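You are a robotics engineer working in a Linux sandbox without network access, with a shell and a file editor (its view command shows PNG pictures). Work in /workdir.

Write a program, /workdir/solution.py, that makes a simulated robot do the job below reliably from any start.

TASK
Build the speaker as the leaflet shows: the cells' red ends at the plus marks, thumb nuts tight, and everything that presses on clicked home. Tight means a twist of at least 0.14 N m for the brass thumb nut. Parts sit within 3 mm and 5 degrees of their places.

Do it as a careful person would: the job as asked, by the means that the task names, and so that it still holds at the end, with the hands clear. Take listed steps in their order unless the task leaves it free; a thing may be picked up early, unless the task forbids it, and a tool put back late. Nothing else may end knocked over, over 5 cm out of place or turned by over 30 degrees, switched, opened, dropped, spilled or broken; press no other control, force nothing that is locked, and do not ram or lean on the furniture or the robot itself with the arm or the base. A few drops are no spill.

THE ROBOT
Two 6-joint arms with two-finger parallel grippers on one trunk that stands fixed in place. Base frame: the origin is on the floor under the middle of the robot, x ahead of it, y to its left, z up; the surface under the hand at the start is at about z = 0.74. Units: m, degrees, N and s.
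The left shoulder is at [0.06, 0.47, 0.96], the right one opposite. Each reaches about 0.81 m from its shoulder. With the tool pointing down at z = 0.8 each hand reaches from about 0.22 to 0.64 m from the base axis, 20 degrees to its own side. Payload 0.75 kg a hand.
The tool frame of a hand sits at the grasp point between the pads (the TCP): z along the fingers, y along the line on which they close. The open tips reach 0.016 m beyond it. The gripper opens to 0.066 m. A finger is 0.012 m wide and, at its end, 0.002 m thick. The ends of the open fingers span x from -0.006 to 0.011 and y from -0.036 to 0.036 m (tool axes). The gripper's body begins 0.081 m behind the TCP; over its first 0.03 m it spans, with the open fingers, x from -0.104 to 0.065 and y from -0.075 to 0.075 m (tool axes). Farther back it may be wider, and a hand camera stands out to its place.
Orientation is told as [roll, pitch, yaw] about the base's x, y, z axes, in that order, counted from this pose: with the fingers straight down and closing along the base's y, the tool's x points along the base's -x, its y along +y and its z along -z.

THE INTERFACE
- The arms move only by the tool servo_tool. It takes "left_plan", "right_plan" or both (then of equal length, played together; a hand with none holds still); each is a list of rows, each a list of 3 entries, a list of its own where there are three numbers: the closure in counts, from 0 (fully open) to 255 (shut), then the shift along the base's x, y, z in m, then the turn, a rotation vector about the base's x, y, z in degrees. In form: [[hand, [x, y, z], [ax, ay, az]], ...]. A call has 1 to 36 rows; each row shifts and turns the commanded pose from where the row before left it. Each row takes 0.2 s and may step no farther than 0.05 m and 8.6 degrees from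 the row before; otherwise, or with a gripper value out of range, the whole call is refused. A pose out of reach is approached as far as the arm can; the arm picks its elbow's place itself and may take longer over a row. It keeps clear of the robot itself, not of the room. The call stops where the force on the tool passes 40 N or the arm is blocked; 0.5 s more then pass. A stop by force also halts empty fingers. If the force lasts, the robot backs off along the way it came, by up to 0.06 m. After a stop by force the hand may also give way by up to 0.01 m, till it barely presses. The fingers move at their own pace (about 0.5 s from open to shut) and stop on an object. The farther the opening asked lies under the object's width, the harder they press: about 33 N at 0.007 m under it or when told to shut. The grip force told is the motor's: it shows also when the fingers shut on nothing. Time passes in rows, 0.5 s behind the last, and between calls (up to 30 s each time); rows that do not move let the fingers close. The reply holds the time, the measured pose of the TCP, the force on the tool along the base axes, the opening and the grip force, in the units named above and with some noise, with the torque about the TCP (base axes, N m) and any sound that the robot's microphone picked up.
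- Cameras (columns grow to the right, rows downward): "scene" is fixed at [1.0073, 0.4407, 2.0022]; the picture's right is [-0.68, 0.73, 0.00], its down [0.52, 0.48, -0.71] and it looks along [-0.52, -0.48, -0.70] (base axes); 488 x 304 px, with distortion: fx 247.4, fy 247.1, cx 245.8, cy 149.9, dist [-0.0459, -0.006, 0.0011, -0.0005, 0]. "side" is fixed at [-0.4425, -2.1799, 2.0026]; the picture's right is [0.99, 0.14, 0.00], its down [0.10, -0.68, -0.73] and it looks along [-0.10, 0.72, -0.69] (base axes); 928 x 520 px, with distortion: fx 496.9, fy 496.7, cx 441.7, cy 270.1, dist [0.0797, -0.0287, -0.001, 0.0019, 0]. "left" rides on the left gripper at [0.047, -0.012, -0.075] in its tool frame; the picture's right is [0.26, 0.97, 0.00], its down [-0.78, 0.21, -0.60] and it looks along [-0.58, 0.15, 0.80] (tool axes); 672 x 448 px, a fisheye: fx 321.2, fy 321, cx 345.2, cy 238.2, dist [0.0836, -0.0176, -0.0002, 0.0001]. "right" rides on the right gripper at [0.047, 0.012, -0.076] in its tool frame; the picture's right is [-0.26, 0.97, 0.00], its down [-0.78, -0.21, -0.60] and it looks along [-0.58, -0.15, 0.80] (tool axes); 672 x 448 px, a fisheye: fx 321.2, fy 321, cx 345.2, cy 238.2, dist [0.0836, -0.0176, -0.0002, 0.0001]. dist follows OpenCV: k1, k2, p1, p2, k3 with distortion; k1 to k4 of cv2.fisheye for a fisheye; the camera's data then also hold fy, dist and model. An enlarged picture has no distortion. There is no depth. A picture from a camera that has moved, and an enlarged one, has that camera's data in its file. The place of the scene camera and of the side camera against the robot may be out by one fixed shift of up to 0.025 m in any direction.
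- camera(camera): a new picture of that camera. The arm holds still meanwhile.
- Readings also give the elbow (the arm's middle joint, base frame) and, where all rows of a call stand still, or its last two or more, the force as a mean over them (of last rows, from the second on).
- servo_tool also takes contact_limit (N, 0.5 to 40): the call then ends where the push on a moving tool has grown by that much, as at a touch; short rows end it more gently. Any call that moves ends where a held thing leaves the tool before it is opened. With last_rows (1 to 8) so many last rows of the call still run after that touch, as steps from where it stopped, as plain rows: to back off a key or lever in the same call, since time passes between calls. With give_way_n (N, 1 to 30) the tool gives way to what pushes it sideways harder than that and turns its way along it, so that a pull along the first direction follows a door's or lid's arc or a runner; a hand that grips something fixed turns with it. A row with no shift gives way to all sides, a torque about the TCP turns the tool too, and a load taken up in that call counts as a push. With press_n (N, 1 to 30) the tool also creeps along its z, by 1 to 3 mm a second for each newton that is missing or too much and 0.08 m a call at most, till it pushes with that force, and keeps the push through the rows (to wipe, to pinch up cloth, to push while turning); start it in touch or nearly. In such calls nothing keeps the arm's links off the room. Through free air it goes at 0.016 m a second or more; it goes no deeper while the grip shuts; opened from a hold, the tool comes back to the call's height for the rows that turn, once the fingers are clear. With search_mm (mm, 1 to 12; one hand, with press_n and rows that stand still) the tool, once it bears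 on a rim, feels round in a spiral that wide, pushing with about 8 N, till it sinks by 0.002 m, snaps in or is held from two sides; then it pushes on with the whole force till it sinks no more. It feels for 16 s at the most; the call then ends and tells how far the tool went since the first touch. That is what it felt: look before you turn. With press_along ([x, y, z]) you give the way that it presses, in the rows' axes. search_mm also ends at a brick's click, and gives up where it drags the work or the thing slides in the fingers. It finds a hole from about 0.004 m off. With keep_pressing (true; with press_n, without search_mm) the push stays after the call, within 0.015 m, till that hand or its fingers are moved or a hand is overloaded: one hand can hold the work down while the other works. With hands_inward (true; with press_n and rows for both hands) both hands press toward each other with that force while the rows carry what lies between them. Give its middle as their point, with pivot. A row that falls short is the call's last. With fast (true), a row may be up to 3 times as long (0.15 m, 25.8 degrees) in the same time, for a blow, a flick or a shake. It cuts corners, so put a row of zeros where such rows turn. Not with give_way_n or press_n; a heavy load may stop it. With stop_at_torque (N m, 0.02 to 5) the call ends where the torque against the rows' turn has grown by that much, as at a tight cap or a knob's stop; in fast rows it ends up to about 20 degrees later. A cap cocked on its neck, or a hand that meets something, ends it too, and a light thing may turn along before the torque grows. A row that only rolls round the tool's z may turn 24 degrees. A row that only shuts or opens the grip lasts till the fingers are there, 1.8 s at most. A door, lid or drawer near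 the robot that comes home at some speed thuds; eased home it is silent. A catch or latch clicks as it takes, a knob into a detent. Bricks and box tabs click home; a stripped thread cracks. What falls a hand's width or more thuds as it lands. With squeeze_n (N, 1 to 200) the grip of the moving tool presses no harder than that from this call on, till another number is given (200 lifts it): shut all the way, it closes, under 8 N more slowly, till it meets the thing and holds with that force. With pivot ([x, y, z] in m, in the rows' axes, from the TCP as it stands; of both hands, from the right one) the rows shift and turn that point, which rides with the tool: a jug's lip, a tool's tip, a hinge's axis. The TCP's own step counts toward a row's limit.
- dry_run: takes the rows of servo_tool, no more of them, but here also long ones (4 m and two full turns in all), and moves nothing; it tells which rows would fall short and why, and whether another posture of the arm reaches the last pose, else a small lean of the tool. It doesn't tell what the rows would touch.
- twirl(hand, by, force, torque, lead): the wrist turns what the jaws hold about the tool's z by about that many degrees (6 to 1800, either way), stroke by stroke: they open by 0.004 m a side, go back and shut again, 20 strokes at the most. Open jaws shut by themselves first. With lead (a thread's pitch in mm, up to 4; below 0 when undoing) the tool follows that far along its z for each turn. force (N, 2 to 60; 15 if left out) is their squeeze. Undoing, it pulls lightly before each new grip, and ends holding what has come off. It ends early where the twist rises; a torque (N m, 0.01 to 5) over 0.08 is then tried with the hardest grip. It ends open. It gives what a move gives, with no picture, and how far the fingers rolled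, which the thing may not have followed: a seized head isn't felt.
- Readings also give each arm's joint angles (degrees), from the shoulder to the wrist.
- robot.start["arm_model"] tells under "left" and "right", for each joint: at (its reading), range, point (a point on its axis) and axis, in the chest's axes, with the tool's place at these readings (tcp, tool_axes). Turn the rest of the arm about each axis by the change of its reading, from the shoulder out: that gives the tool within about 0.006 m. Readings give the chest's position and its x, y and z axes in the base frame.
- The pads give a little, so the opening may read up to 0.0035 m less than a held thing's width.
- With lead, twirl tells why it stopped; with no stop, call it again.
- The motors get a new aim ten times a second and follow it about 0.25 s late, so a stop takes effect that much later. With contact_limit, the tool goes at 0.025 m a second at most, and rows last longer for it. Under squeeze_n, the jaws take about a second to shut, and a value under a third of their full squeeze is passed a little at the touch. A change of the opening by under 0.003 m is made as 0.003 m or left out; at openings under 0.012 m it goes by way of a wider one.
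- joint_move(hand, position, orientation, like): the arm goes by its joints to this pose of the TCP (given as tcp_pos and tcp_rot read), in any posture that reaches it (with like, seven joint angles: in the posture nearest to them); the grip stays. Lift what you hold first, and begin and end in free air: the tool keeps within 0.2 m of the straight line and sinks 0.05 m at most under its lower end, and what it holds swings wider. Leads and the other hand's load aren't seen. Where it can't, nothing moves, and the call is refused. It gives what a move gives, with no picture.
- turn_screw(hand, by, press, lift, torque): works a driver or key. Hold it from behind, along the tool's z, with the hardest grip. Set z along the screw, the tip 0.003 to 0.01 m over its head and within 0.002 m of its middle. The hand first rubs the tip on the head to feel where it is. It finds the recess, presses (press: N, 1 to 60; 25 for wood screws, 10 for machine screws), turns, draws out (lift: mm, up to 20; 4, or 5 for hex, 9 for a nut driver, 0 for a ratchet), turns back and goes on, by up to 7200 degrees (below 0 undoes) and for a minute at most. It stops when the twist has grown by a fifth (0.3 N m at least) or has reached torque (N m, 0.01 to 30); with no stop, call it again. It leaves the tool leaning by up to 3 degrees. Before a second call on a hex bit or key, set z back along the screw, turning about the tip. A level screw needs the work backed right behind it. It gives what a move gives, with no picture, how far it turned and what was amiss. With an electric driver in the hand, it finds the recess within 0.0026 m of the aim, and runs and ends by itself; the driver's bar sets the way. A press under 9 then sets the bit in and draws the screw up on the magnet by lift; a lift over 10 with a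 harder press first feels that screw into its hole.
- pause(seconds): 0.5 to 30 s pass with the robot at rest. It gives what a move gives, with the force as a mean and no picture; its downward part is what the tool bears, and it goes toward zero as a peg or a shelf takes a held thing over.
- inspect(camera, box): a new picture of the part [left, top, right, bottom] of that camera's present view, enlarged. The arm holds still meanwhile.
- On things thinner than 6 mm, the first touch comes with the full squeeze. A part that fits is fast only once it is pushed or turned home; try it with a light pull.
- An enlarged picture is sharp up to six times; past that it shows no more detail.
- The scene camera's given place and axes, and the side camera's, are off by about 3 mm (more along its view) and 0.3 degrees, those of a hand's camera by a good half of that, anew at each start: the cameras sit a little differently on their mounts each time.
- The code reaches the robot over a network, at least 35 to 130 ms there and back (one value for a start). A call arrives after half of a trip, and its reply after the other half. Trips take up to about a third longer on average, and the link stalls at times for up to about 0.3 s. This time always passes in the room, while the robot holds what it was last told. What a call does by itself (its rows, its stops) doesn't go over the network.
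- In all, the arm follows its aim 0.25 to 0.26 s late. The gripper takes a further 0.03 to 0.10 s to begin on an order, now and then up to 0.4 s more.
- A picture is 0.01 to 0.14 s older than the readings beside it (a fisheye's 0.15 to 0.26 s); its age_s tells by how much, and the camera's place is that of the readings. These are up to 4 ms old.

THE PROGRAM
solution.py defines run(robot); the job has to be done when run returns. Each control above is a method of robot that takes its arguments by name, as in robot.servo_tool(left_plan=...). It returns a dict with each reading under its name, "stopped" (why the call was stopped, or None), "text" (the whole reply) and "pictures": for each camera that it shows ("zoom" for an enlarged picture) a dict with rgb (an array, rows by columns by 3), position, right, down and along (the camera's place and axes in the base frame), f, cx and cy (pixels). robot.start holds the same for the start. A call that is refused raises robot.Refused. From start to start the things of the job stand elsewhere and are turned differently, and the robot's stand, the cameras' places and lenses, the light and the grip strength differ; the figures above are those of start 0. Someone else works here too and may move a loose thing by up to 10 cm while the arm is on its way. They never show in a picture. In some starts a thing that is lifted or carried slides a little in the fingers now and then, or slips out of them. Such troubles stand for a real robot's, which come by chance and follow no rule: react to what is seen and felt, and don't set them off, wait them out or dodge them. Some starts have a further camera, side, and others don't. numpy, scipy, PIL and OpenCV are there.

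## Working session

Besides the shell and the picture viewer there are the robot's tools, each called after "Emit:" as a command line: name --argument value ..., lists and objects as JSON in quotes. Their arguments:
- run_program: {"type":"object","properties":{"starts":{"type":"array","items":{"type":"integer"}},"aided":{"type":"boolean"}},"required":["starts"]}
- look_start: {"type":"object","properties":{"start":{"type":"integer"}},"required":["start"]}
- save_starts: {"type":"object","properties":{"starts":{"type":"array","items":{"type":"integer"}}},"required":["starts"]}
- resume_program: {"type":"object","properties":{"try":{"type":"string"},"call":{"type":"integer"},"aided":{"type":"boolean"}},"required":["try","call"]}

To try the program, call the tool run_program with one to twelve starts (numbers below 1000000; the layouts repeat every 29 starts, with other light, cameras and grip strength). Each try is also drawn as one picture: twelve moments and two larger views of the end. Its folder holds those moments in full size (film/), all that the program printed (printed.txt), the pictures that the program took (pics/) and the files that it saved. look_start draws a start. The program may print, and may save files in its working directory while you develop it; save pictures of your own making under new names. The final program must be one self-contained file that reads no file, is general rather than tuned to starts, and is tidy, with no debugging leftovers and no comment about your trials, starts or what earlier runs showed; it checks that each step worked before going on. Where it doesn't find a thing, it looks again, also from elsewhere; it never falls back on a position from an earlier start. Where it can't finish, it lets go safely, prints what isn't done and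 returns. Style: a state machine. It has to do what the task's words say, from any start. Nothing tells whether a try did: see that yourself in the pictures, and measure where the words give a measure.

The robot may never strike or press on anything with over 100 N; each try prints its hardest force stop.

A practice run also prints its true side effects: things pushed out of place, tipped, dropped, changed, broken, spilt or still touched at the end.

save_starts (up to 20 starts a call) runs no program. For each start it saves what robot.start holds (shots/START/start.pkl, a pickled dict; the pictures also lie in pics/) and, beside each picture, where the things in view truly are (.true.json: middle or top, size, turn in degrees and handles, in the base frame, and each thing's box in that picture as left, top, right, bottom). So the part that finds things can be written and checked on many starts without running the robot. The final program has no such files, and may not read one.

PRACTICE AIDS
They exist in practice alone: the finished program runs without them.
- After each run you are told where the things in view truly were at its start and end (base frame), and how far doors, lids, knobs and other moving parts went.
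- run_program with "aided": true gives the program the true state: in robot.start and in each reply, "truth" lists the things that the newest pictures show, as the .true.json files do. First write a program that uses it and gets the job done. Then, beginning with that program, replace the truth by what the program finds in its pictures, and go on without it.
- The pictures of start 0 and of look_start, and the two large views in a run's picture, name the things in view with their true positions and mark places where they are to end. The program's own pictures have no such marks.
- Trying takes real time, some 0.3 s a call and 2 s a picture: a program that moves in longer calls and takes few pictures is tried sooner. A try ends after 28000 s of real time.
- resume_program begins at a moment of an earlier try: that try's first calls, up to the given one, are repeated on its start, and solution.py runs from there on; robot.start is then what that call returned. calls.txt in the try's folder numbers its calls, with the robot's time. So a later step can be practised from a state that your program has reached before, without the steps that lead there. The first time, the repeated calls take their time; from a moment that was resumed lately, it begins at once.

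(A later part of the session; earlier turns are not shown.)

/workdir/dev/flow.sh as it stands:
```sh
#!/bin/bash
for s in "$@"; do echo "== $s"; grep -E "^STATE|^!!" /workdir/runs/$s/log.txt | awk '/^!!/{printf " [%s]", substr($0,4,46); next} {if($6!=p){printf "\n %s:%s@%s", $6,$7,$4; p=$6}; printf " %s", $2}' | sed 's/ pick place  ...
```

Emit:
run_program --starts '[3,10,34,37,42,44,46,52,59,62,68,77]' --aided true

```text
start 3: the program ran to its end; ended at 282 s after 163 calls; force stops 0; side effects: none; picture: runs/035_start3/film.png
truly, at the start (base frame, m): speaker shell middle [0.445, 0.05, 0.77], turned 173.0 degrees; amplifier board middle [0.43, 0.394, 0.766], turned -81.0 degrees; speaker front panel middle [0.56, 0.309, 0.76], turned -92.0 degrees; speaker driver middle [0.586, -0.271, 0.763], turned -94.0 degrees; speaker driver middle [0.578, -0.391, 0.763], turned -94.0 degrees; lithium cell middle [0.479, 0.244, 0.753], turned -92.0 degrees; lithium cell middle [0.431, 0.246, 0.753], turned -92.0 degrees; brass thumb nut middle [0.376, 0.403, 0.75], turned 88.0 degrees; brass thumb nut middle [0.373, 0.345, 0.75], turned 88.0 degrees; brass thumb nut middle [0.371, 0.287, 0.75], turned 88.0 degrees; brass thumb nut middle [0.369, 0.229, 0.75], turned 88.0 degrees; round grille middle [0.501, -0.266, 0.752], turned 86.0 degrees; tweeter middle [0.405, -0.157, 0.75], turned -7.0 degrees; round grille middle [0.493, -0.385, 0.752], turned 86.0 degrees; tweeter middle [0.425, -0.391, 0.755], turned 86.0 degrees; volume knob middle [0.43, -0.321, 0.753], turned 86.0 degrees
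truly, at the end (base frame, m): speaker shell middle [0.325, -0.006, 0.77], turned -91.0 degrees; amplifier board middle [0.43, 0.395, 0.766], turned -82.0 degrees; speaker front panel middle [0.559, 0.309, 0.76], turned -92.0 degrees; speaker driver middle [0.586, -0.271, 0.763], turned -94.0 degrees; speaker driver middle [0.578, -0.391, 0.763], turned -94.0 degrees; lithium cell middle [0.479, 0.244, 0.753], turned -92.0 degrees; lithium cell middle [0.399, 0.175, 0.76], turned -93.0 degrees; brass thumb nut middle [0.375, 0.404, 0.75], turned 88.0 degrees; brass thumb nut middle [0.373, 0.346, 0.75], turned 88.0 degrees; brass thumb nut middle [0.37, 0.288, 0.75], turned 88.0 degrees; brass thumb nut middle [0.368, 0.23, 0.75], turned 88.0 degrees; round grille middle [0.501, -0.266, 0.752], turned 86.0 degrees; tweeter middle [0.405, -0.157, 0.75], turned -7.0 degrees; round grille middle [0.493, -0.385, 0.752], turned 86.0 degrees; tweeter middle [0.425, -0.391, 0.755], turned 86.0 degrees; volume knob middle [0.43, -0.321, 0.753], turned 86.0 degrees
place: the left arm was stopped: TEST DROP
Not done: cell, cell, amplifier board, front panel, thumb nut, thumb nut, thumb nut, thumb nut, driver, driver, grille, grille, tweeter, tweeter, volume knob, green cap, white cap, orange cap
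calls 163 pics 56 sim 282 real 343

start 10: the program ran to its end; ended at 1226 s after 986 calls; force stops 0; side effects: none; picture: runs/035_start10/film.png
truly, at the start (base frame, m): speaker shell middle [0.56, 0.094, 0.77], turned 149.0 degrees; amplifier board middle [0.399, 0.464, 0.77], turned 63.0 degrees; speaker front panel middle [0.603, 0.38, 0.76], turned -89.0 degrees; speaker driver middle [0.615, -0.217, 0.763], turned -90.0 degrees; speaker driver middle [0.615, -0.337, 0.763], turned -90.0 degrees; lithium cell middle [0.526, 0.311, 0.753], turned -89.0 degrees; lithium cell middle [0.478, 0.31, 0.753], turned -89.0 degrees; brass thumb nut middle [0.414, 0.406, 0.75], turned 91.0 degrees; brass thumb nut middle [0.415, 0.348, 0.75], turned 91.0 degrees; brass thumb nut middle [0.416, 0.29, 0.75], turned 91.0 degrees; round grille middle [0.53, -0.217, 0.752], turned 90.0 degrees; tweeter middle [0.507, -0.123, 0.751], turned 91.0 degrees; round grille middle [0.53, -0.337, 0.752], turned 90.0 degrees; tweeter middle [0.463, -0.347, 0.755], turned 90.0 degrees; volume knob middle [0.463, -0.277, 0.753], turned 90.0 degrees; green button cap middle [0.41, -0.332, 0.751], turned 90.0 degrees
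truly, at the end (base frame, m): speaker shell middle [0.391, 0.005, 0.77], turned -99.0 degrees; amplifier board middle [0.391, 0.004, 0.784], turned -99.0 degrees; speaker front panel middle [0.39, 0.004, 0.788], turned -99.0 degrees; speaker driver middle [0.401, 0.071, 0.781], turned -54.0 degrees; speaker driver middle [0.38, -0.063, 0.781], turned -47.0 degrees; lithium cell middle [0.374, 0.007, 0.759], turned -100.0 degrees; lithium cell middle [0.408, 0.002, 0.759], turned -99.0 degrees; brass thumb nut middle [0.332, -0.104, 0.802], turned 32.0 degrees; brass thumb nut middle [0.369, 0.127, 0.802], turned 56.0 degrees; brass thumb nut middle [0.413, -0.117, 0.802], turned 62.0 degrees; brass thumb nut middle [0.45, 0.114, 0.802], turned 74.0 degrees; round grille middle [0.401, 0.071, 0.798], turned 120.0 degrees; tweeter middle [0.408, 0.117, 0.794], turned 91.0 degrees; round grille middle [0.379, -0.063, 0.798], turned 121.0 degrees; tweeter middle [0.372, -0.109, 0.794], turned 131.0 degrees; volume knob middle [0.406, 0.002, 0.8], turned 112.0 degrees
place: the left arm was stopped: TEST DROP
place: the left arm was stopped: TEST DROP
place: the right arm was stopped: TEST DROP
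The speaker is built.
calls 986 pics 148 sim 1226 real 2334

start 34: the program ran to its end; ended at 1526 s after 1096 calls; force stops 0; side effects: none; picture: runs/035_start34/film.png
truly, at the start (base frame, m): speaker shell middle [0.453, -0.132, 0.77], turned 11.0 degrees; amplifier board middle [0.362, 0.136, 0.77], turned 125.0 degrees; speaker front panel middle [0.568, 0.158, 0.76], turned -92.0 degrees; speaker driver middle [0.589, -0.357, 0.763], turned -85.0 degrees; speaker driver middle [0.599, -0.476, 0.763], turned -85.0 degrees; lithium cell middle [0.488, 0.093, 0.753], turned -92.0 degrees; lithium cell middle [0.44, 0.094, 0.753], turned -92.0 degrees; brass thumb nut middle [0.384, 0.251, 0.75], turned 88.0 degrees; brass thumb nut middle [0.382, 0.193, 0.75], turned 88.0 degrees; brass thumb nut middle [0.378, 0.077, 0.75], turned 88.0 degrees; round grille middle [0.504, -0.364, 0.752], turned 95.0 degrees; tweeter middle [0.377, -0.341, 0.755], turned 155.0 degrees; round grille middle [0.514, -0.483, 0.752], turned 95.0 degrees; tweeter middle [0.448, -0.499, 0.755], turned 95.0 degrees; volume knob middle [0.442, -0.429, 0.753], turned 95.0 degrees; green button cap middle [0.394, -0.488, 0.751], turned 95.0 degrees
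truly, at the end (base frame, m): speaker shell middle [0.331, -0.122, 0.77], turned -87.0 degrees; amplifier board middle [0.33, -0.123, 0.784], turned -87.0 degrees; speaker front panel middle [0.33, -0.123, 0.788], turned -87.0 degrees; speaker driver middle [0.334, -0.191, 0.781], turned -44.0 degrees; speaker driver middle [0.326, -0.055, 0.781], turned -24.0 degrees; lithium cell middle [0.313, -0.123, 0.759], turned -87.0 degrees; lithium cell middle [0.348, -0.121, 0.76], turned -87.0 degrees; brass thumb nut middle [0.365, -0.003, 0.802], turned 57.0 degrees; brass thumb nut middle [0.283, -0.008, 0.802], turned 46.0 degrees; brass thumb nut middle [0.379, -0.237, 0.802], turned 44.0 degrees; brass thumb nut middle [0.297, -0.242, 0.802], turned 67.0 degrees; round grille middle [0.334, -0.191, 0.798], turned 136.0 degrees; tweeter middle [0.323, -0.009, 0.794], turned -163.0 degrees; round grille middle [0.326, -0.055, 0.798], turned 156.0 degrees; tweeter middle [0.337, -0.237, 0.794], turned 156.0 degrees; volume knob middle [0.346, -0.122, 0.8], turned 131.0 degrees
pick: the left arm was stopped: stopped in row 6 (left hand): the held thing left the tool; the commanded pose is now the measured one
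place: the right arm was stopped: TEST DROP
insert: the front panel does not go in
insert: the front panel does not go in
insert: the front panel does not go in
place: the right arm was stopped: TEST DROP
place: the right arm was stopped: TEST DROP
Not done: green cap, white cap, orange cap
calls 1096 pics 155 sim 1526 real 2772

start 37: the program ran to its end; ended at 1387 s after 1072 calls; force stops 0; side effects: none; picture: runs/035_start37/film.png
truly, at the start (base frame, m): speaker shell middle [0.474, 0.01, 0.77], turned 2.0 degrees; amplifier board middle [0.376, 0.382, 0.768], turned -15.0 degrees; speaker front panel middle [0.607, 0.341, 0.76], turned -81.0 degrees; speaker driver middle [0.646, -0.206, 0.763], turned -89.0 degrees; speaker driver middle [0.648, -0.326, 0.763], turned -89.0 degrees; lithium cell middle [0.54, 0.262, 0.753], turned -81.0 degrees; lithium cell middle [0.493, 0.255, 0.753], turned -81.0 degrees; brass thumb nut middle [0.417, 0.341, 0.75], turned 97.0 degrees; brass thumb nut middle [0.425, 0.285, 0.75], turned 99.0 degrees; brass thumb nut middle [0.434, 0.227, 0.75], turned 99.0 degrees; round grille middle [0.561, -0.208, 0.752], turned 91.0 degrees; tweeter middle [0.411, -0.147, 0.755], turned 151.0 degrees; round grille middle [0.563, -0.328, 0.752], turned 91.0 degrees; tweeter middle [0.496, -0.339, 0.755], turned 91.0 degrees; volume knob middle [0.495, -0.269, 0.753], turned 91.0 degrees; green button cap middle [0.443, -0.325, 0.751], turned 91.0 degrees
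truly, at the end (base frame, m): speaker shell middle [0.412, 0.002, 0.77], turned -89.0 degrees; amplifier board middle [0.411, 0.001, 0.784], turned -88.0 degrees; speaker front panel middle [0.412, 0.002, 0.788], turned -89.0 degrees; speaker driver middle [0.414, -0.067, 0.781], turned -58.0 degrees; speaker driver middle [0.411, 0.07, 0.781], turned -38.0 degrees; lithium cell middle [0.394, 0.002, 0.76], turned -89.0 degrees; lithium cell middle [0.429, 0.003, 0.76], turned -89.0 degrees; brass thumb nut middle [0.455, -0.114, 0.802], turned 19.0 degrees; brass thumb nut middle [0.368, 0.118, 0.802], turned 74.0 degrees; brass thumb nut middle [0.373, -0.116, 0.802], turned 73.0 degrees; round grille middle [0.411, 0.07, 0.798], turned 131.0 degrees; tweeter middle [0.415, -0.112, 0.794], turned 123.0 degrees; round grille middle [0.414, -0.066, 0.798], turned 130.0 degrees; tweeter middle [0.41, 0.116, 0.794], turned 130.0 degrees; volume knob middle [0.427, 0.002, 0.8], turned 120.0 degrees; green button cap middle [0.391, 0.025, 0.798], turned 130.0 degrees
place: the left arm was stopped: TEST DROP
place: the left arm was stopped: stopped in row 5 (left hand): the held thing left the tool; the commanded pose is now the measured one
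place: the left arm was stopped: TEST DROP
place: the left arm was stopped: stopped in row 1 (left hand): the held thing left the tool; the commanded pose is now the measured one
place: the right arm was stopped: TEST DROP
The speaker is built.
calls 1072 pics 159 sim 1387 real 2430

start 42: the program ran to its end; ended at 1133 s after 897 calls; force stops 0; side effects: none; picture: runs/035_start42/film.png
truly, at the start (base frame, m): speaker shell middle [0.54, -0.096, 0.77], turned 120.0 degrees; amplifier board middle [0.478, 0.287, 0.767], turned 103.0 degrees; speaker front panel middle [0.599, 0.206, 0.76], turned -98.0 degrees; speaker driver middle [0.611, -0.363, 0.763], turned -89.0 degrees; speaker driver middle [0.614, -0.483, 0.763], turned -89.0 degrees; lithium cell middle [0.513, 0.149, 0.753], turned -98.0 degrees; lithium cell middle [0.465, 0.156, 0.753], turned -98.0 degrees; brass thumb nut middle [0.425, 0.318, 0.75], turned 82.0 degrees; brass thumb nut middle [0.417, 0.26, 0.75], turned 82.0 degrees; brass thumb nut middle [0.409, 0.203, 0.75], turned 82.0 degrees; brass thumb nut middle [0.402, 0.145, 0.75], turned 82.0 degrees; round grille middle [0.526, -0.365, 0.752], turned 91.0 degrees; tweeter middle [0.466, -0.324, 0.755], turned 72.0 degrees; round grille middle [0.529, -0.485, 0.752], turned 91.0 degrees; tweeter middle [0.462, -0.496, 0.755], turned 91.0 degrees; volume knob middle [0.46, -0.426, 0.753], turned 91.0 degrees
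truly, at the end (base frame, m): speaker shell middle [0.382, -0.047, 0.77], turned -92.0 degrees; amplifier board middle [0.381, -0.047, 0.784], turned -92.0 degrees; speaker front panel middle [0.381, -0.048, 0.788], turned -92.0 degrees; speaker driver middle [0.384, 0.021, 0.781], turned -42.0 degrees; speaker driver middle [0.378, -0.115, 0.781], turned -51.0 degrees; lithium cell middle [0.364, -0.046, 0.759], turned -93.0 degrees; lithium cell middle [0.399, -0.047, 0.759], turned -93.0 degrees; brass thumb nut middle [0.418, -0.165, 0.802], turned 14.0 degrees; brass thumb nut middle [0.345, 0.072, 0.802], turned 60.0 degrees; brass thumb nut middle [0.427, 0.069, 0.802], turned 71.0 degrees; brass thumb nut middle [0.336, -0.162, 0.802], turned 41.0 degrees; round grille middle [0.378, -0.116, 0.798], turned 129.0 degrees; tweeter middle [0.376, -0.161, 0.794], turned 120.0 degrees; round grille middle [0.384, 0.02, 0.798], turned 149.0 degrees; tweeter middle [0.385, 0.066, 0.794], turned 120.0 degrees; volume knob middle [0.397, -0.048, 0.8], turned 129.0 degrees
place: the left arm was stopped: TEST DROP
place: the left arm was stopped: TEST DROP
place: the right arm was stopped: TEST DROP
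The speaker is built.
calls 897 pics 151 sim 1133 real 1992

start 44: the program ran to its end; ended at 1668 s after 1055 calls; force stops 0; side effects: none; picture: runs/035_start44/film.png
truly, at the start (base frame, m): speaker shell middle [0.459, -0.013, 0.77], turned 166.0 degrees; amplifier board middle [0.3, 0.355, 0.768], turned 98.0 degrees; speaker front panel middle [0.512, 0.295, 0.76], turned -95.0 degrees; speaker driver middle [0.553, -0.229, 0.763], turned -91.0 degrees; speaker driver middle [0.55, -0.349, 0.763], turned -91.0 degrees; lithium cell middle [0.428, 0.234, 0.753], turned -95.0 degrees; lithium cell middle [0.381, 0.238, 0.753], turned -95.0 degrees; brass thumb nut middle [0.333, 0.398, 0.75], turned 85.0 degrees; brass thumb nut middle [0.322, 0.283, 0.75], turned 85.0 degrees; brass thumb nut middle [0.317, 0.225, 0.75], turned 85.0 degrees; round grille middle [0.468, -0.226, 0.752], turned 89.0 degrees; tweeter middle [0.319, -0.188, 0.755], turned 18.0 degrees; round grille middle [0.465, -0.346, 0.752], turned 89.0 degrees; tweeter middle [0.397, -0.355, 0.755], turned 89.0 degrees; volume knob middle [0.399, -0.285, 0.753], turned 89.0 degrees; green button cap middle [0.345, -0.338, 0.751], turned 89.0 degrees
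truly, at the end (base frame, m): speaker shell middle [0.294, -0.005, 0.77], turned -91.0 degrees; amplifier board middle [0.293, -0.006, 0.784], turned -91.0 degrees; speaker front panel middle [0.293, -0.006, 0.788], turned -91.0 degrees; speaker driver middle [0.292, -0.074, 0.781], turned -64.0 degrees; speaker driver middle [0.294, 0.063, 0.781], turned -32.0 degrees; lithium cell middle [0.276, -0.005, 0.76], turned -91.0 degrees; lithium cell middle [0.311, -0.005, 0.76], turned -92.0 degrees; brass thumb nut middle [0.336, 0.111, 0.802], turned 42.0 degrees; brass thumb nut middle [0.363, -0.026, 0.746], turned 48.0 degrees; brass thumb nut middle [0.254, 0.112, 0.802], turned 59.0 degrees; brass thumb nut middle [0.333, -0.123, 0.802], turned -63.0 degrees; round grille middle [0.294, 0.062, 0.798], turned 127.0 degrees; tweeter middle [0.294, 0.108, 0.794], turned 98.0 degrees; round grille middle [0.292, -0.074, 0.798], turned 128.0 degrees; tweeter middle [0.291, -0.12, 0.794], turned 125.0 degrees; volume knob middle [0.298, -0.023, 0.799], turned -131.0 degrees
place: the left arm was stopped: TEST DROP
place: the left arm was stopped: stopped in row 5 (left hand): the held thing left the tool; the commanded pose is now the measured one
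place: the right arm was stopped: TEST DROP
SKIPPED thumb nut
place: the right arm was stopped: TEST DROP
insert: the volume knob does not go in
insert: the volume knob does not go in
Not done: volume knob, green cap, white cap, orange cap
calls 1055 pics 175 sim 1668 real 2814

start 46: the program ran to its end; ended at 1656 s after 1099 calls; force stops 0; side effects: none; picture: runs/035_start46/film.png
truly, at the start (base frame, m): speaker shell middle [0.422, -0.053, 0.77], turned -109.0 degrees; amplifier board middle [0.337, 0.294, 0.767], turned -125.0 degrees; speaker front panel middle [0.568, 0.271, 0.76], turned -83.0 degrees; speaker driver middle [0.594, -0.33, 0.763], turned -92.0 degrees; speaker driver middle [0.59, -0.449, 0.763], turned -92.0 degrees; lithium cell middle [0.498, 0.194, 0.753], turned -83.0 degrees; lithium cell middle [0.451, 0.189, 0.753], turned -83.0 degrees; brass thumb nut middle [0.371, 0.336, 0.75], turned 97.0 degrees; brass thumb nut middle [0.378, 0.278, 0.75], turned 97.0 degrees; brass thumb nut middle [0.385, 0.22, 0.75], turned 97.0 degrees; brass thumb nut middle [0.391, 0.163, 0.75], turned 97.0 degrees; round grille middle [0.509, -0.326, 0.752], turned 88.0 degrees; tweeter middle [0.375, -0.293, 0.755], turned 76.0 degrees; round grille middle [0.505, -0.446, 0.752], turned 88.0 degrees; tweeter middle [0.437, -0.454, 0.755], turned 88.0 degrees; volume knob middle [0.44, -0.384, 0.753], turned 88.0 degrees
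truly, at the end (base frame, m): speaker shell middle [0.342, -0.07, 0.77], turned -94.0 degrees; amplifier board middle [0.342, -0.07, 0.784], turned -94.0 degrees; speaker front panel middle [0.342, -0.069, 0.788], turned -94.0 degrees; speaker driver middle [0.337, -0.137, 0.781], turned -38.0 degrees; speaker driver middle [0.347, -0.002, 0.781], turned -42.0 degrees; lithium cell middle [0.324, -0.069, 0.759], turned -94.0 degrees; lithium cell middle [0.359, -0.071, 0.759], turned -94.0 degrees; brass thumb nut middle [0.375, -0.189, 0.802], turned 24.0 degrees; brass thumb nut middle [0.293, -0.184, 0.802], turned 34.0 degrees; brass thumb nut middle [0.309, 0.05, 0.802], turned 73.0 degrees; brass thumb nut middle [0.391, 0.044, 0.802], turned 84.0 degrees; round grille middle [0.347, -0.002, 0.798], turned 123.0 degrees; tweeter middle [0.35, 0.044, 0.794], turned 111.0 degrees; round grille middle [0.337, -0.137, 0.798], turned 142.0 degrees; tweeter middle [0.334, -0.183, 0.794], turned -57.0 degrees; volume knob middle [0.711, -0.241, 0.758], turned 41.0 degrees
place: the left arm was stopped: TEST DROP
place: the left arm was stopped: TEST DROP
place: the seat of the thumb nut does not show clearly
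pick: the right arm was stopped: stopped in row 5 (right hand): the held thing left the tool; the commanded pose is now the measured one
place: the right arm was stopped: TEST DROP
pick: the fingers came down on something
pick: the fingers came down on something
pick: the fingers came down on something
pick: the fingers came down on something
pick: the fingers did not shut on the part
pick: the fingers did not shut on the part
pick: the fingers came down on something
pick: the fingers did not shut on the part
SKIPPED volume knob
Not done: green cap, white cap, orange cap
calls 1099 pics 199 sim 1656 real 2812

start 52: the program ran to its end; ended at 450 s after 265 calls; force stops 0; side effects: none; picture: runs/035_start52/film.png
truly, at the start (base frame, m): speaker shell middle [0.39, -0.044, 0.77], turned 106.0 degrees; amplifier board middle [0.303, 0.335, 0.768], turned -52.0 degrees; speaker front panel middle [0.523, 0.291, 0.76], turned -90.0 degrees; speaker driver middle [0.556, -0.31, 0.763], turned -85.0 degrees; speaker driver middle [0.567, -0.43, 0.763], turned -85.0 degrees; lithium cell middle [0.446, 0.222, 0.753], turned -90.0 degrees; lithium cell middle [0.398, 0.222, 0.753], turned -90.0 degrees; brass thumb nut middle [0.334, 0.376, 0.75], turned 90.0 degrees; brass thumb nut middle [0.335, 0.26, 0.75], turned 90.0 degrees; brass thumb nut middle [0.336, 0.202, 0.75], turned 90.0 degrees; round grille middle [0.471, -0.318, 0.752], turned 95.0 degrees; tweeter middle [0.368, -0.326, 0.755], turned 167.0 degrees; round grille middle [0.482, -0.438, 0.752], turned 95.0 degrees; tweeter middle [0.417, -0.454, 0.755], turned 95.0 degrees; volume knob middle [0.41, -0.384, 0.753], turned 95.0 degrees; green button cap middle [0.363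, -0.444, 0.751], turned 95.0 degrees
truly, at the end (base frame, m): speaker shell middle [0.281, 0.011, 0.77], turned -89.0 degrees; amplifier board middle [0.304, 0.339, 0.768], turned -52.0 degrees; speaker front panel middle [0.523, 0.292, 0.76], turned -90.0 degrees; speaker driver middle [0.556, -0.31, 0.763], turned -85.0 degrees; speaker driver middle [0.567, -0.43, 0.763], turned -85.0 degrees; lithium cell middle [0.445, 0.225, 0.753], turned -91.0 degrees; lithium cell middle [0.323, 0.039, 0.755], turned -89.0 degrees; brass thumb nut middle [0.336, 0.38, 0.75], turned 90.0 degrees; brass thumb nut middle [0.335, 0.264, 0.75], turned 90.0 degrees; brass thumb nut middle [0.335, 0.206, 0.75], turned 90.0 degrees; round grille middle [0.471, -0.318, 0.752], turned 95.0 degrees; tweeter middle [0.368, -0.326, 0.755], turned 167.0 degrees; round grille middle [0.482, -0.438, 0.752], turned 95.0 degrees; tweeter middle [0.417, -0.454, 0.755], turned 95.0 degrees; volume knob middle [0.41, -0.384, 0.753], turned 95.0 degrees; green button cap middle [0.363, -0.444, 0.751], turned 95.0 degrees
place: the left arm was stopped: TEST DROP
pick: the right arm falls short of a pose
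pick: the right arm falls short of a pose
pick: the right arm falls short of a pose
pick: the fingers did not shut on the part
pick: the fingers did not shut on the part
pick: the fingers came down on something
pick: the fingers came down on something
pick: the right arm falls short of a pose
pick: the right arm falls short of a pose
pick: the left arm falls short of a pose
Not done: cell, cell, amplifier board, front panel, thumb nut, thumb nut, thumb nut, thumb nut, driver, driver, grille, grille, tweeter, tweeter, volume knob, green cap, white cap, orange cap
calls 265 pics 70 sim 450 real 607

start 59: the program ran to its end; ended at 1503 s after 1097 calls; force stops 0; side effects: none; picture: runs/035_start59/film.png
truly, at the start (base frame, m): speaker shell middle [0.516, -0.007, 0.77], turned -175.0 degrees; amplifier board middle [0.43, 0.38, 0.77], turned -130.0 degrees; speaker front panel middle [0.603, 0.314, 0.76], turned -95.0 degrees; speaker driver middle [0.624, -0.245, 0.763], turned -87.0 degrees; speaker driver middle [0.63, -0.365, 0.763], turned -87.0 degrees; lithium cell middle [0.519, 0.253, 0.753], turned -95.0 degrees; lithium cell middle [0.472, 0.257, 0.753], turned -95.0 degrees; brass thumb nut middle [0.423, 0.417, 0.75], turned 85.0 degrees; brass thumb nut middle [0.413, 0.301, 0.75], turned 85.0 degrees; brass thumb nut middle [0.408, 0.243, 0.75], turned 85.0 degrees; round grille middle [0.539, -0.249, 0.752], turned 93.0 degrees; tweeter middle [0.431, -0.224, 0.755], turned -82.0 degrees; round grille middle [0.545, -0.369, 0.752], turned 93.0 degrees; tweeter middle [0.479, -0.383, 0.755], turned 93.0 degrees; volume knob middle [0.475, -0.313, 0.753], turned 93.0 degrees; green button cap middle [0.425, -0.37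, 0.751], turned 93.0 degrees
truly, at the end (base frame, m): speaker shell middle [0.381, -0.001, 0.77], turned -92.0 degrees; amplifier board middle [0.38, -0.001, 0.784], turned -92.0 degrees; speaker front panel middle [0.381, -0.001, 0.788], turned -92.0 degrees; speaker driver middle [0.383, 0.068, 0.781], turned -46.0 degrees; speaker driver middle [0.38, -0.068, 0.781], turned -49.0 degrees; lithium cell middle [0.363, 0.0, 0.76], turned -92.0 degrees; lithium cell middle [0.398, -0.001, 0.759], turned -93.0 degrees; brass thumb nut middle [0.426, 0.114, 0.802], turned 52.0 degrees; brass thumb nut middle [0.336, -0.116, 0.802], turned 8.0 degrees; brass thumb nut middle [0.344, 0.118, 0.802], turned 62.0 degrees; brass thumb nut middle [0.418, -0.119, 0.802], turned -22.0 degrees; round grille middle [0.383, 0.067, 0.798], turned 135.0 degrees; tweeter middle [0.384, 0.113, 0.794], turned -83.0 degrees; round grille middle [0.379, -0.069, 0.798], turned 132.0 degrees; tweeter middle [0.378, -0.115, 0.794], turned 152.0 degrees; volume knob middle [0.396, -0.002, 0.8], turned 130.0 degrees
place: the left arm was stopped: TEST DROP
pick: the fingers did not shut on the part
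pick: the fingers did not shut on the part
insert: the front panel does not go in
place: the left arm was stopped: stopped in row 6 (left hand): the held thing left the tool; the commanded pose is now the measured one
place: the right arm was stopped: TEST DROP
place: the right arm was stopped: TEST DROP
The speaker is built.
calls 1097 pics 179 sim 1503 real 2690

start 62: the program ran to its end; ended at 1572 s after 1058 calls; force stops 0; side effects: kit key orange is still touched; picture: runs/035_start62/film.png
truly, at the start (base frame, m): speaker shell middle [0.525, 0.049, 0.77], turned 161.0 degrees; amplifier board middle [0.396, 0.384, 0.767], turned -175.0 degrees; speaker front panel middle [0.622, 0.39, 0.76], turned -87.0 degrees; speaker driver middle [0.623, -0.226, 0.763], turned -95.0 degrees; speaker driver middle [0.613, -0.345, 0.763], turned -95.0 degrees; lithium cell middle [0.547, 0.318, 0.753], turned -87.0 degrees; lithium cell middle [0.499, 0.316, 0.753], turned -87.0 degrees; brass thumb nut middle [0.43, 0.468, 0.75], turned 93.0 degrees; brass thumb nut middle [0.435, 0.352, 0.75], turned 93.0 degrees; brass thumb nut middle [0.438, 0.294, 0.75], turned 93.0 degrees; round grille middle [0.539, -0.218, 0.752], turned 85.0 degrees; tweeter middle [0.42, -0.178, 0.755], turned -54.0 degrees; round grille middle [0.528, -0.338, 0.752], turned 85.0 degrees; tweeter middle [0.461, -0.342, 0.755], turned 85.0 degrees; volume knob middle [0.467, -0.272, 0.753], turned 85.0 degrees; green button cap middle [0.409, -0.322, 0.751], turned 85.0 degrees
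truly, at the end (base frame, m): speaker shell middle [0.382, 0.011, 0.77], turned -90.0 degrees; amplifier board middle [0.382, 0.012, 0.784], turned -91.0 degrees; speaker front panel middle [0.382, 0.011, 0.788], turned -90.0 degrees; speaker driver middle [0.382, 0.079, 0.781], turned -54.0 degrees; speaker driver middle [0.382, -0.057, 0.781], turned -56.0 degrees; lithium cell middle [0.364, 0.011, 0.759], turned -90.0 degrees; lithium cell middle [0.399, 0.011, 0.76], turned -90.0 degrees; brass thumb nut middle [0.341, 0.128, 0.802], turned 42.0 degrees; brass thumb nut middle [0.423, -0.106, 0.802], turned 40.0 degrees; brass thumb nut middle [0.423, 0.128, 0.802], turned 72.0 degrees; brass thumb nut middle [0.341, -0.106, 0.802], turned 61.0 degrees; round grille middle [0.382, 0.079, 0.798], turned 115.0 degrees; tweeter middle [0.382, -0.103, 0.794], turned -25.0 degrees; round grille middle [0.382, -0.057, 0.798], turned 105.0 degrees; tweeter middle [0.382, 0.125, 0.794], turned 93.0 degrees; volume knob middle [0.398, 0.012, 0.8], turned 120.0 degrees
place: the left arm was stopped: TEST DROP
place: the left arm was stopped: TEST DROP
place: the right arm was stopped: TEST DROP
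pick: the fingers came down on something
pick: the fingers came down on something
pick: the fingers came down on something
pick: the fingers came down on something
SKIPPED white cap
Not done: orange cap
calls 1058 pics 171 sim 1572 real 2957

start 68: the program ran to its end; ended at 1323 s after 977 calls; force stops 0; side effects: none; picture: runs/035_start68/film.png
truly, at the start (base frame, m): speaker shell middle [0.56, 0.094, 0.77], turned 149.0 degrees; amplifier board middle [0.399, 0.464, 0.77], turned 63.0 degrees; speaker front panel middle [0.603, 0.38, 0.76], turned -89.0 degrees; speaker driver middle [0.615, -0.217, 0.763], turned -90.0 degrees; speaker driver middle [0.615, -0.337, 0.763], turned -90.0 degrees; lithium cell middle [0.526, 0.311, 0.753], turned -89.0 degrees; lithium cell middle [0.478, 0.31, 0.753], turned -89.0 degrees; brass thumb nut middle [0.414, 0.406, 0.75], turned 91.0 degrees; brass thumb nut middle [0.415, 0.348, 0.75], turned 91.0 degrees; brass thumb nut middle [0.416, 0.29, 0.75], turned 91.0 degrees; round grille middle [0.53, -0.217, 0.752], turned 90.0 degrees; tweeter middle [0.507, -0.123, 0.751], turned 91.0 degrees; round grille middle [0.53, -0.337, 0.752], turned 90.0 degrees; tweeter middle [0.463, -0.347, 0.755], turned 90.0 degrees; volume knob middle [0.463, -0.277, 0.753], turned 90.0 degrees; green button cap middle [0.41, -0.332, 0.751], turned 90.0 degrees
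truly, at the end (base frame, m): speaker shell middle [0.387, 0.011, 0.77], turned -97.0 degrees; amplifier board middle [0.387, 0.012, 0.784], turned -97.0 degrees; speaker front panel middle [0.387, 0.012, 0.788], turned -97.0 degrees; speaker driver middle [0.378, -0.055, 0.781], turned -63.0 degrees; speaker driver middle [0.395, 0.08, 0.781], turned -46.0 degrees; lithium cell middle [0.37, 0.014, 0.759], turned -97.0 degrees; lithium cell middle [0.405, 0.009, 0.76], turned -97.0 degrees; brass thumb nut middle [0.332, -0.099, 0.802], turned 55.0 degrees; brass thumb nut middle [0.413, -0.11, 0.802], turned 12.0 degrees; brass thumb nut middle [0.361, 0.133, 0.802], turned 64.0 degrees; brass thumb nut middle [0.443, 0.122, 0.802], turned 66.0 degrees; round grille middle [0.395, 0.08, 0.798], turned 152.0 degrees; tweeter middle [0.373, -0.101, 0.794], turned 103.0 degrees; round grille middle [0.378, -0.055, 0.798], turned 126.0 degrees; tweeter middle [0.401, 0.125, 0.794], turned 112.0 degrees; volume knob middle [0.403, 0.01, 0.8], turned 113.0 degrees
shift_shell: the left arm falls short of a pose
place: the left arm was stopped: TEST DROP
place: the left arm was stopped: TEST DROP
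set_down: the left arm was stopped: stopped in row 31 (left hand): the held thing left the tool; the commanded pose is now the measured one
place: the right arm was stopped: TEST DROP
The speaker is built.
calls 977 pics 163 sim 1323 real 2351

start 77: the program ran to its end; ended at 1339 s after 808 calls; force stops 2, the hardest at 43 N; side effects: none; picture: runs/035_start77/film.png
truly, at the start (base frame, m): speaker shell middle [0.473, -0.011, 0.77], turned -86.0 degrees; amplifier board middle [0.305, 0.396, 0.77], turned -48.0 degrees; speaker front panel middle [0.499, 0.328, 0.76], turned -84.0 degrees; speaker driver middle [0.542, -0.258, 0.763], turned -89.0 degrees; speaker driver middle [0.543, -0.378, 0.763], turned -89.0 degrees; lithium cell middle [0.429, 0.251, 0.753], turned -84.0 degrees; lithium cell middle [0.381, 0.246, 0.753], turned -84.0 degrees; brass thumb nut middle [0.309, 0.336, 0.75], turned 96.0 degrees; brass thumb nut middle [0.315, 0.278, 0.75], turned 96.0 degrees; brass thumb nut middle [0.321, 0.221, 0.75], turned 96.0 degrees; round grille middle [0.457, -0.259, 0.752], turned 91.0 degrees; tweeter middle [0.399, -0.224, 0.755], turned 97.0 degrees; round grille middle [0.458, -0.379, 0.752], turned 91.0 degrees; tweeter middle [0.391, -0.39, 0.755], turned 91.0 degrees; volume knob middle [0.391, -0.32, 0.753], turned 91.0 degrees; green button cap middle [0.338, -0.376, 0.751], turned 91.0 degrees
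truly, at the end (base frame, m): speaker shell middle [0.283, -0.003, 0.77], turned -91.0 degrees; amplifier board middle [0.284, -0.003, 0.784], turned -91.0 degrees; speaker front panel middle [0.284, -0.003, 0.788], turned -90.0 degrees; speaker driver middle [0.542, -0.258, 0.763], turned -89.0 degrees; speaker driver middle [0.543, -0.378, 0.763], turned -89.0 degrees; lithium cell middle [0.266, -0.003, 0.76], turned -90.0 degrees; lithium cell middle [0.301, -0.003, 0.759], turned -91.0 degrees; brass thumb nut middle [0.241, -0.12, 0.802], turned 83.0 degrees; brass thumb nut middle [0.252, -0.082, 0.752], turned 155.0 degrees; brass thumb nut middle [0.325, 0.113, 0.802], turned 86.0 degrees; brass thumb nut middle [0.243, 0.114, 0.802], turned 76.0 degrees; round grille middle [0.457, -0.259, 0.752], turned 91.0 degrees; tweeter middle [0.399, -0.224, 0.755], turned 97.0 degrees; round grille middle [0.458, -0.379, 0.752], turned 91.0 degrees; tweeter middle [0.391, -0.39, 0.755], turned 91.0 degrees; volume knob middle [0.391, -0.32, 0.753], turned 91.0 degrees
place: the left arm was stopped: TEST DROP
place: the right arm was stopped: TEST DROP
choose: no hand can take the thumb nut to its place
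pick: the fingers did not shut on the part
pick: the fingers did not shut on the part
pick: the fingers did not shut on the part
Not done: thumb nut, driver, driver, grille, grille, tweeter, tweeter, volume knob, green cap, white cap, orange cap
calls 808 pics 164 sim 1339 real 2775
```

```bash
cd /workdir && W=420 dev/flow.sh 035_start3 035_start52 035_start44 035_start46 035_start62 035_start77 035_start34 035_start59
```

```text
== 035_start3

 -1:None@0 prepare survey take_stock shift_shell shift_shell settle_in choose
 0:cell@92 pick place [place: the left arm was stopped: TEST DROP] recover search choose pick search choose pick search choose pick search choose [Not done: cell, cell, amplifier board, front p] [calls 163 pics 56 sim 282 real 343]
== 035_start52

 -1:None@0 prepare survey take_stock shift_shell shift_shell settle_in choose
 0:cell@98 pick place [place: the left arm was stopped: TEST DROP] recover check search choose pick [pick: the right arm falls short of a pose] recover choose pick [pick: the right arm falls short of a pose] recover choose pick [pick: the right arm falls short of a pose] recover choose pick [pick: the fingers did not shut on the part] recover choose pick [pick: the fingers did not shut on the part] recover choose pic
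== 035_start44

 -1:None@0 prepare survey take_stock shift_shell shift_shell settle_in choose
 1:cell@138 pick place [place: the left arm was stopped: TEST DROP] recover search choose ok
 4:thumb@273 pick place [place: the left arm was stopped: stopped in ro] recover search choose ok
 6:thumb@360 search choose pick set_down choose pick place [place: the right arm was stopped: TEST DROP] recover search choose pick choose pick choose pick choose pick choose pick choose pick choose pick choose pick choose [SKIPPED thumb nut]
 7:thumb@451 pick choose pick choose pick choose pick choose pick search choose pick choose pick choose pick choose pick set_down choose pick set_down choose ok
 14:volume@848 pick place [place: the right arm was stopped: TEST DROP] recover search choose pick place insert [insert: the volume knob does not go in] recover place insert press check search choose pick place insert [insert: the volume knob does not go in] recover [Not done: volume knob, green cap, white cap, o] [calls 1055 pics 175 sim 1668 real 2814]
== 035_start46

 -1:None@0 prepare survey take_stock shift_shell shift_shell settle_in choose
 1:cell@130 search choose ok
 4:thumb@302 pick place [place: the left arm was stopped: TEST DROP] recover check search choose ok
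 5:thumb@368 pick place [place: the left arm was stopped: TEST DROP] recover search choose ok
 6:thumb@443 pick choose pick set_down choose pick set_down choose pick place [place: the seat of the thumb nut does not show] recover place insert press check screw check choose
 7:thumb@542 pick set_down choose ok
 9:driver@640 pick [pick: the right arm was stopped: stopped in ro] recover search choose ok
 12:tweeter@781 pick place [place: the right arm was stopped: TEST DROP] recover search choose ok
 13:tweeter@834 search choose pick set_down choose ok
 14:volume@898 pick search choose pick [pick: the fingers came down on something] recover choose pick [pick: the fingers came down on something] recover choose pick [pick: the fingers came down on something] recover choose pick [pick: the fingers came down on something] recover choose pick choose pick [pick: the fingers did not shut on the part] recover choose pick [pick: the fingers did not shut on the part] recover
 15:green@1074 pick search choose pick search [Not done: green cap, white cap, orange cap] [calls 1099 pics 199 sim 1656 real 2812]
== 035_start62

 -1:None@0 prepare survey take_stock shift_shell shift_shell settle_in choose
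 3:front@218 pick place [place: the left arm was stopped: TEST DROP] recover search choose ok
 5:thumb@313 pick place [place: the left arm was stopped: TEST DROP] recover search choose ok
 6:thumb@374 pick set_down choose ok
 7:thumb@441 search choose pick set_down choose ok
 16:white@897 search choose pick place [place: the right arm was stopped: TEST DROP] recover search choose pick [pick: the fingers came down on something] recover choose pick search choose pick choose pick [pick: the fingers came down on something] recover choose pick [pick: the fingers came down on something] recover choose pick [pick: the fingers came down on something] recover choose pick choose pick search choose
 17:orange@1027 pick search choose pick choose pick choose [Not done: orange cap] [calls 1058 pics 171 sim 1572 real 2957]
== 035_start77

 -1:None@0 prepare survey take_stock shift_shell shift_shell settle_in choose
 1:cell@134 pick place [place: the left arm was stopped: TEST DROP] recover search choose pick search choose pick place insert press check push check push check choose ok
 3:front@358 pick place insert press check choose ok
 6:thumb@504 pick set_down choose pick place [place: the right arm was stopped: TEST DROP] recover check search choose pick set_down choose ok
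 7:thumb@647 search choose [choose: no hand can take the thumb nut to its ] recover choose search choose pick [pick: the fingers did not shut on the part] recover choose pick search choose pick choose pick [pick: the fingers did not shut on the part] recover choose pick [pick: the fingers did not shut on the part] recover choose [Not done: thumb nut, driver, driver, grille, g] [calls 808 pics 164 sim 1339 real 2775]
== 035_start34

 -1:None@0 prepare survey take_stock shift_shell shift_shell settle_in choose
 0:cell@97 pick [pick: the left arm was stopped: stopped in row] recover search choose ok
 2:amplifier@197 pick place [place: the right arm was stopped: TEST DROP] recover search choose ok
 3:front@267 pick place insert [insert: the front panel does not go in] recover place insert [insert: the front panel does not go in] recover place insert [insert: the front panel does not go in] recover place insert press check choose ok
 6:thumb@623 search choose pick set_down choose ok
 7:thumb@698 pick set_down choose pick place [place: the right arm was stopped: TEST DROP] recover search choose ok
 15:green@1045 pick place [place: the right arm was stopped: TEST DROP] recover search choose pick choose pick set_down choose pick choose pick [Not done: green cap, white cap, orange cap] [calls 1096 pics 155 sim 1526 real 2772]
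== 035_start59

 -1:None@0 prepare survey take_stock shift_shell shift_shell settle_in choose
 0:cell@94 pick place [place: the left arm was stopped: TEST DROP] recover search choose ok
 1:cell@166 pick [pick: the fingers did not shut on the part] recover choose pick [pick: the fingers did not shut on the part] recover choose pick set_down choose ok
 3:front@289 pick place insert press check choose pick place insert [insert: the front panel does not go in] recover place insert press check choose
 4:thumb@414 pick place [place: the left arm was stopped: stopped in ro] recover search choose ok
 5:thumb@466 search choose ok
 6:thumb@504 pick set_down choose pick place [place: the right arm was stopped: TEST DROP] recover search choose ok
 7:thumb@605 search choose pick set_down choose pick place [place: the right arm was stopped: TEST DROP] recover check search choose ok
 17:orange@1054 pick place insert press check choose [The speaker is built.] [calls 1097 pics 179 sim 1503 real 2690]
```

```bash
cd /workdir && cat dev/lg.sh dev/s.sh dev/stuck.py dev/tr.py; sed -n 1,60p dev/vw.py
```

```text
#!/bin/bash
# lg.sh RUN FROM TO  : log between call numbers
awk -v a=$2 -v b=$3 '/^  [0-9]+ t/{c=$1} c>=a && c<=b' /workdir/runs/$1/log.txt | grep -v "^      e " | sed -E 's#(left|right) joints allow a turn about the tool.s z of: \[[^]]*\]( / )?##; s#stops so far: [0-9]+, the hardest at [0-9]+ N( / )?##; s/ servo / /; s/ +/ /g; s/\[ /[/g; s/ \]/]/g' | cut -c1-${4:-300}
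#!/bin/bash
# s.sh RUN FROM TO : short log
/workdir/dev/lg.sh $1 $2 $3 ${4:-190} | grep -v "^ [0-9]* t[0-9]* [lr] n[0-9]* d[^s]*$"
# stuck.py RUN:STEP ... : last search view and first/last pick views of a step
import sys,re; sys.path.insert(0,'/workdir/dev')
from vw import *
print=_print0
ims=[]
for a in sys.argv[1:]:
    run,step=a.split(':'); V=load(run); idx=[]; st=None
    for l in open(f'/workdir/runs/{run}/log.txt'):
        if l.startswith('STATE'): w=l.split(); st=(w[1],w[5])
        m=re.match(r' view (\d+)',l)
        if m and st==('pick',step): idx.append(int(m.group(1)))
    sel=[idx[len(idx)//2],idx[-1]]
    print(a,idx)
    ims+=[picture(V[i],400,True,run.split('start')[-1]+':') for i in sel]
grid(ims,4)
# tr.py RUN name idxs : truth of things in views
import sys,pickle,numpy as np
V=pickle.load(open(f'/workdir/runs/{sys.argv[1]}/views.pkl','rb'))
last=None
for i in eval(sys.argv[3]):
    if i<len(V):
        s=str([(*np.round(np.array(t['centre'])*1000).astype(int).tolist(),t.get('yaw'),t.get('tilt')) for t in V[i]['truth'] if sys.argv[2] in t['name']])
        if s!=last: print(i,V[i]['state'],s)
        last=s
# vw.py RUN "idx list" size cols [nofit]
import sys,pickle,glob; sys.path.insert(0,'/workdir'); sys.path.insert(0,'/workdir/dev')
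import numpy as np,cv2
from plot import grid
src=''.join(open(f).read() for f in sorted(glob.glob('/workdir/src/*.py')))+open('/workdir/dev/harness.py').read()
exec(compile(src,'sol','exec'))
def load(run): return pickle.load(open(glob.glob(f'/workdir/runs/{run}/views.pkl')[0],'rb'))
def view(r):
    v=View(dict(f=r['f'],cx=r['c'][0],cy=r['c'][1],rgb=cv2.imdecode(r['jpg'],1)[:,:,::-1]),r['camera'],[(fingers_shape(r['opening']),r['tool'])]); return v
def snap(run,pat): return _unflat(pickle.load(open(sorted(glob.glob(f'/workdir/runs/{run}/snap_{pat}.pkl'))[-1],'rb')),None)
def overlay(v,im,shape,pose,others=()):
    e,_=v.edges_of(shape,pose,others)
    if len(e):
        fin=max(2,.45*MM/v.pixel_size(carry(pose,shape.middle))); off,st,_=v.probe(pose,e,1.5*fin)
        for u,o,k in zip(v.project(carry(pose,e[:,:3])),off,st): cv2.circle(im,tuple(np.round(u*16).astype(int)),22,(0,255,0) if k>.3 and abs(o)<.7*fin else (0,0,255),-1,cv2.LINE_AA,4)
def base(v): return np.ascontiguousarray((255*(v.rgb[:,:,::-1]/255)**.75).astype(np.uint8))
def picture(r,size,fits=True,label=''):
    v=view(r); im=base(v)
    for f in r['fits'] if fits else ():
        if f['shape']: overlay(v,im,_NAMED[f['shape']],f['pose'],[(_NAMED[n],p) for n,p in f['others']])
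    k=size/max(im.shape[:2]); im=cv2.resize(im,None,fx=k,fy=k,interpolation=cv2.INTER_AREA if k<1 else cv2.INTER_CUBIC); cv2.putText(im,f"{label}{r['n']} {r['state']}",(3,14),0,.5,(0,255,255)); return im
if __name__=='__main__':
    ims=[]
    for run in sys.argv[1].split(','):
        V=load(run); ims+=[picture(V[i],int(sys.argv[3]),len(sys.argv)<6,run.split('start')[-1]+':') for i in eval(sys.argv[2]) if i<len(V)]
    grid(ims,int(sys.argv[4]))
__all__=[k for k in globals() if not k.startswith('__')]
```

```bash
cd /workdir && dev/s.sh 035_start46 898 935 170 | head -70; python3 dev/tr.py 035_start46 knob "range(0,200)"; python3 dev/tr.py 035_start46 green "range(0,200)"
```

```text
 view 148 right call 902 (447.1 -381.1 809.9 | 0.2 -0.2 -94.0)
 pin volume knob s0.27 a0.27 sh1.00 t1.00 (440.4 -386.2 742.5 | 0.5 -0.1 10.0) d[0.18 0.6 -0. 5.68 -2.69 0.25]
STATE search call 902 step 14 volume knob right t1211 real2114
 view 149 right call 904 (452.3 -387.0 975.6 | -0.1 0.3 -175.6)
 spot lying volume knob s0.55 (328.4 -235.9 753.1 | 45.7 34.5 -143.0) 
 spot lying volume knob s0.85 (441.5 -403.1 753.3 | 47.7 31.7 -146.4) 
 spot lying volume knob s0.72 (445.6 -408.8 753.0 | 45.9 34.3 -143.2) 
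 spot lying volume knob s0.71 (434.2 -392.5 753.1 | 47.0 32.8 -145.1) 
 shell (339.5 -71.2 736.1 | 0.1 0.3 -94.9) edge 0.26783602140650986 trays ['(473.1 255.5 740.0 | 0.0 0.0 6.5)', '(481.8 -384.2 740.0 | 0.0 0.0 -3.3)']
 stock green cap 0.92 (378.0 -435.6 742.7 | 0.1 0.1 0.0)
 stock orange cap 1.00 (381.6 -380.8 744.0 | 0.0 0.0 -0.0)
 stock white cap 0.88 (382.3 -325.5 744.5 | 0.4 0.2 0.0)
 stock volume knob 0.78 (441.5 -403.1 753.3 | 47.7 31.7 -146.4)
STATE choose call 904 step 14 volume knob right t1214 real2123
 plan right lean 64 spot (380.5 -74.5 785.9 | 0.1 0.3 -94.9)
STATE pick call 904 step 14 volume knob right t1214 real2135
 view 150 right call 908 (465.5 -391.2 807.9 | -20.2 -13.3 33.0)
 pin volume knob s0.63 a0.63 sh1.00 t0.70 (448.4 -413.0 755.2 | 46.2 33.9 36.3) d[-0.77 1.05 2.68 6.94 -9.88 1.9]
 spot lying volume knob s0.57 (450.3 -411.1 755.1 | 46.1 34.1 -143.5) 
 view 151 right call 910 (469.2 -396.4 807.8 | -20.3 -14.9 36.3)
 pin volume knob s0.58 a0.58 sh1.00 t0.70 (448.2 -412.3 755.0 | 46.1 34.0 36.4) d[-0.19 0.26 0.14 -0.21 0.62 -0.14]
 view 152 right call 914 (461.1 -403.1 785.8 | -20.5 -15.1 36.7)
 pin volume knob s0.52 a0.52 sh1.00 t0.70 (449.9 -412.2 756.0 | 46.8 33.1 35.3) d[-0.35 0.46 -1.1 1.67 0.14 0.93]
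!! pick: the fingers came down on something
STATE recover call 917 step 14 volume knob right t1244 real2169
 view 153 right call 921 (361.3 -65.8 960.4 | 0.4 -0.3 -119.7)
 pin front panel s0.99 a0.99 sh1.02 t1.00 (338.9 -69.5 783.9 | -0.0 0.2 -94.7) d[0.09 -0.17 0.19 -0.75 1.48 1.95]
STATE choose call 921 step 14 volume knob right t1252 real2186
 plan right lean 64 spot (379.8 -73.0 789.9 | 0.0 0.0 -94.7)
STATE pick call 921 step 14 volume knob right t1252 real2198
 view 154 right call 925 (468.9 -394.7 810.8 | -14.9 -22.5 78.6)
 pin volume knob s0.59 a0.59 sh1.00 t0.70 (448.0 -412.6 754.6 | 46.0 34.2 26.6) d[-0.38 0.52 0.24 -0.21 -0.21 -0.46]
 spot lying volume knob s0.59 (454.8 -417.5 756.5 | 46.4 33.7 -144.0) 
 spot lying volume knob s0.59 (464.5 -400.4 754.2 | -46.1 -34.0 36.4) 
 spot lying volume knob s0.62 (469.8 -411.8 755.7 | -45.9 -34.3 36.8) 
 spot lying volume knob s0.56 (460.0 -424.7 755.2 | 46.9 32.9 -145.0) 
 view 155 right call 929 (461.1 -401.2 786.7 | -15.5 -22.8 77.4)
 pin volume knob s0.60 a0.60 sh0.98 t0.70 (447.7 -409.1 757.1 | 45.9 34.2 26.7) d[-0.58 0.78 0.04 -0.33 3.42 2.51]
 view 156 right call 931 (460.7 -397.6 788.0 | -16.1 -23.0 75.6)
 pin volume knob s0.59 a0.59 sh0.93 t0.70 (446.2 -406.4 757.8 | 45.1 35.3 28.0) d[0.32 -0.36 1.32 -1.53 2.74 0.7]
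 view 157 right call 935 (459.4 -394.7 788.6 | -15.0 -23.2 78.5)
 pin volume knob s0.62 a0.62 sh1.00 t0.70 (444.4 -404.6 758.6 | 44.9 35.5 28.3) d[-0.54 0.71 0.3 -1.72 1.82 0.85]
0 prepare [(440, -384, 753, 88.0, 0)]
142 set_down [(586, -345, 760, 120.0, 22)]
143 pick [(703, -244, 758, 39.0, 16)]
147 check [(706, -245, 758, 40.0, 15)]
163 recover [(707, -244, 758, 40.0, 15)]
168 recover [(709, -242, 758, 41.0, 15)]
182 recover [(711, -241, 758, 41.0, 15)]
0 prepare []
```

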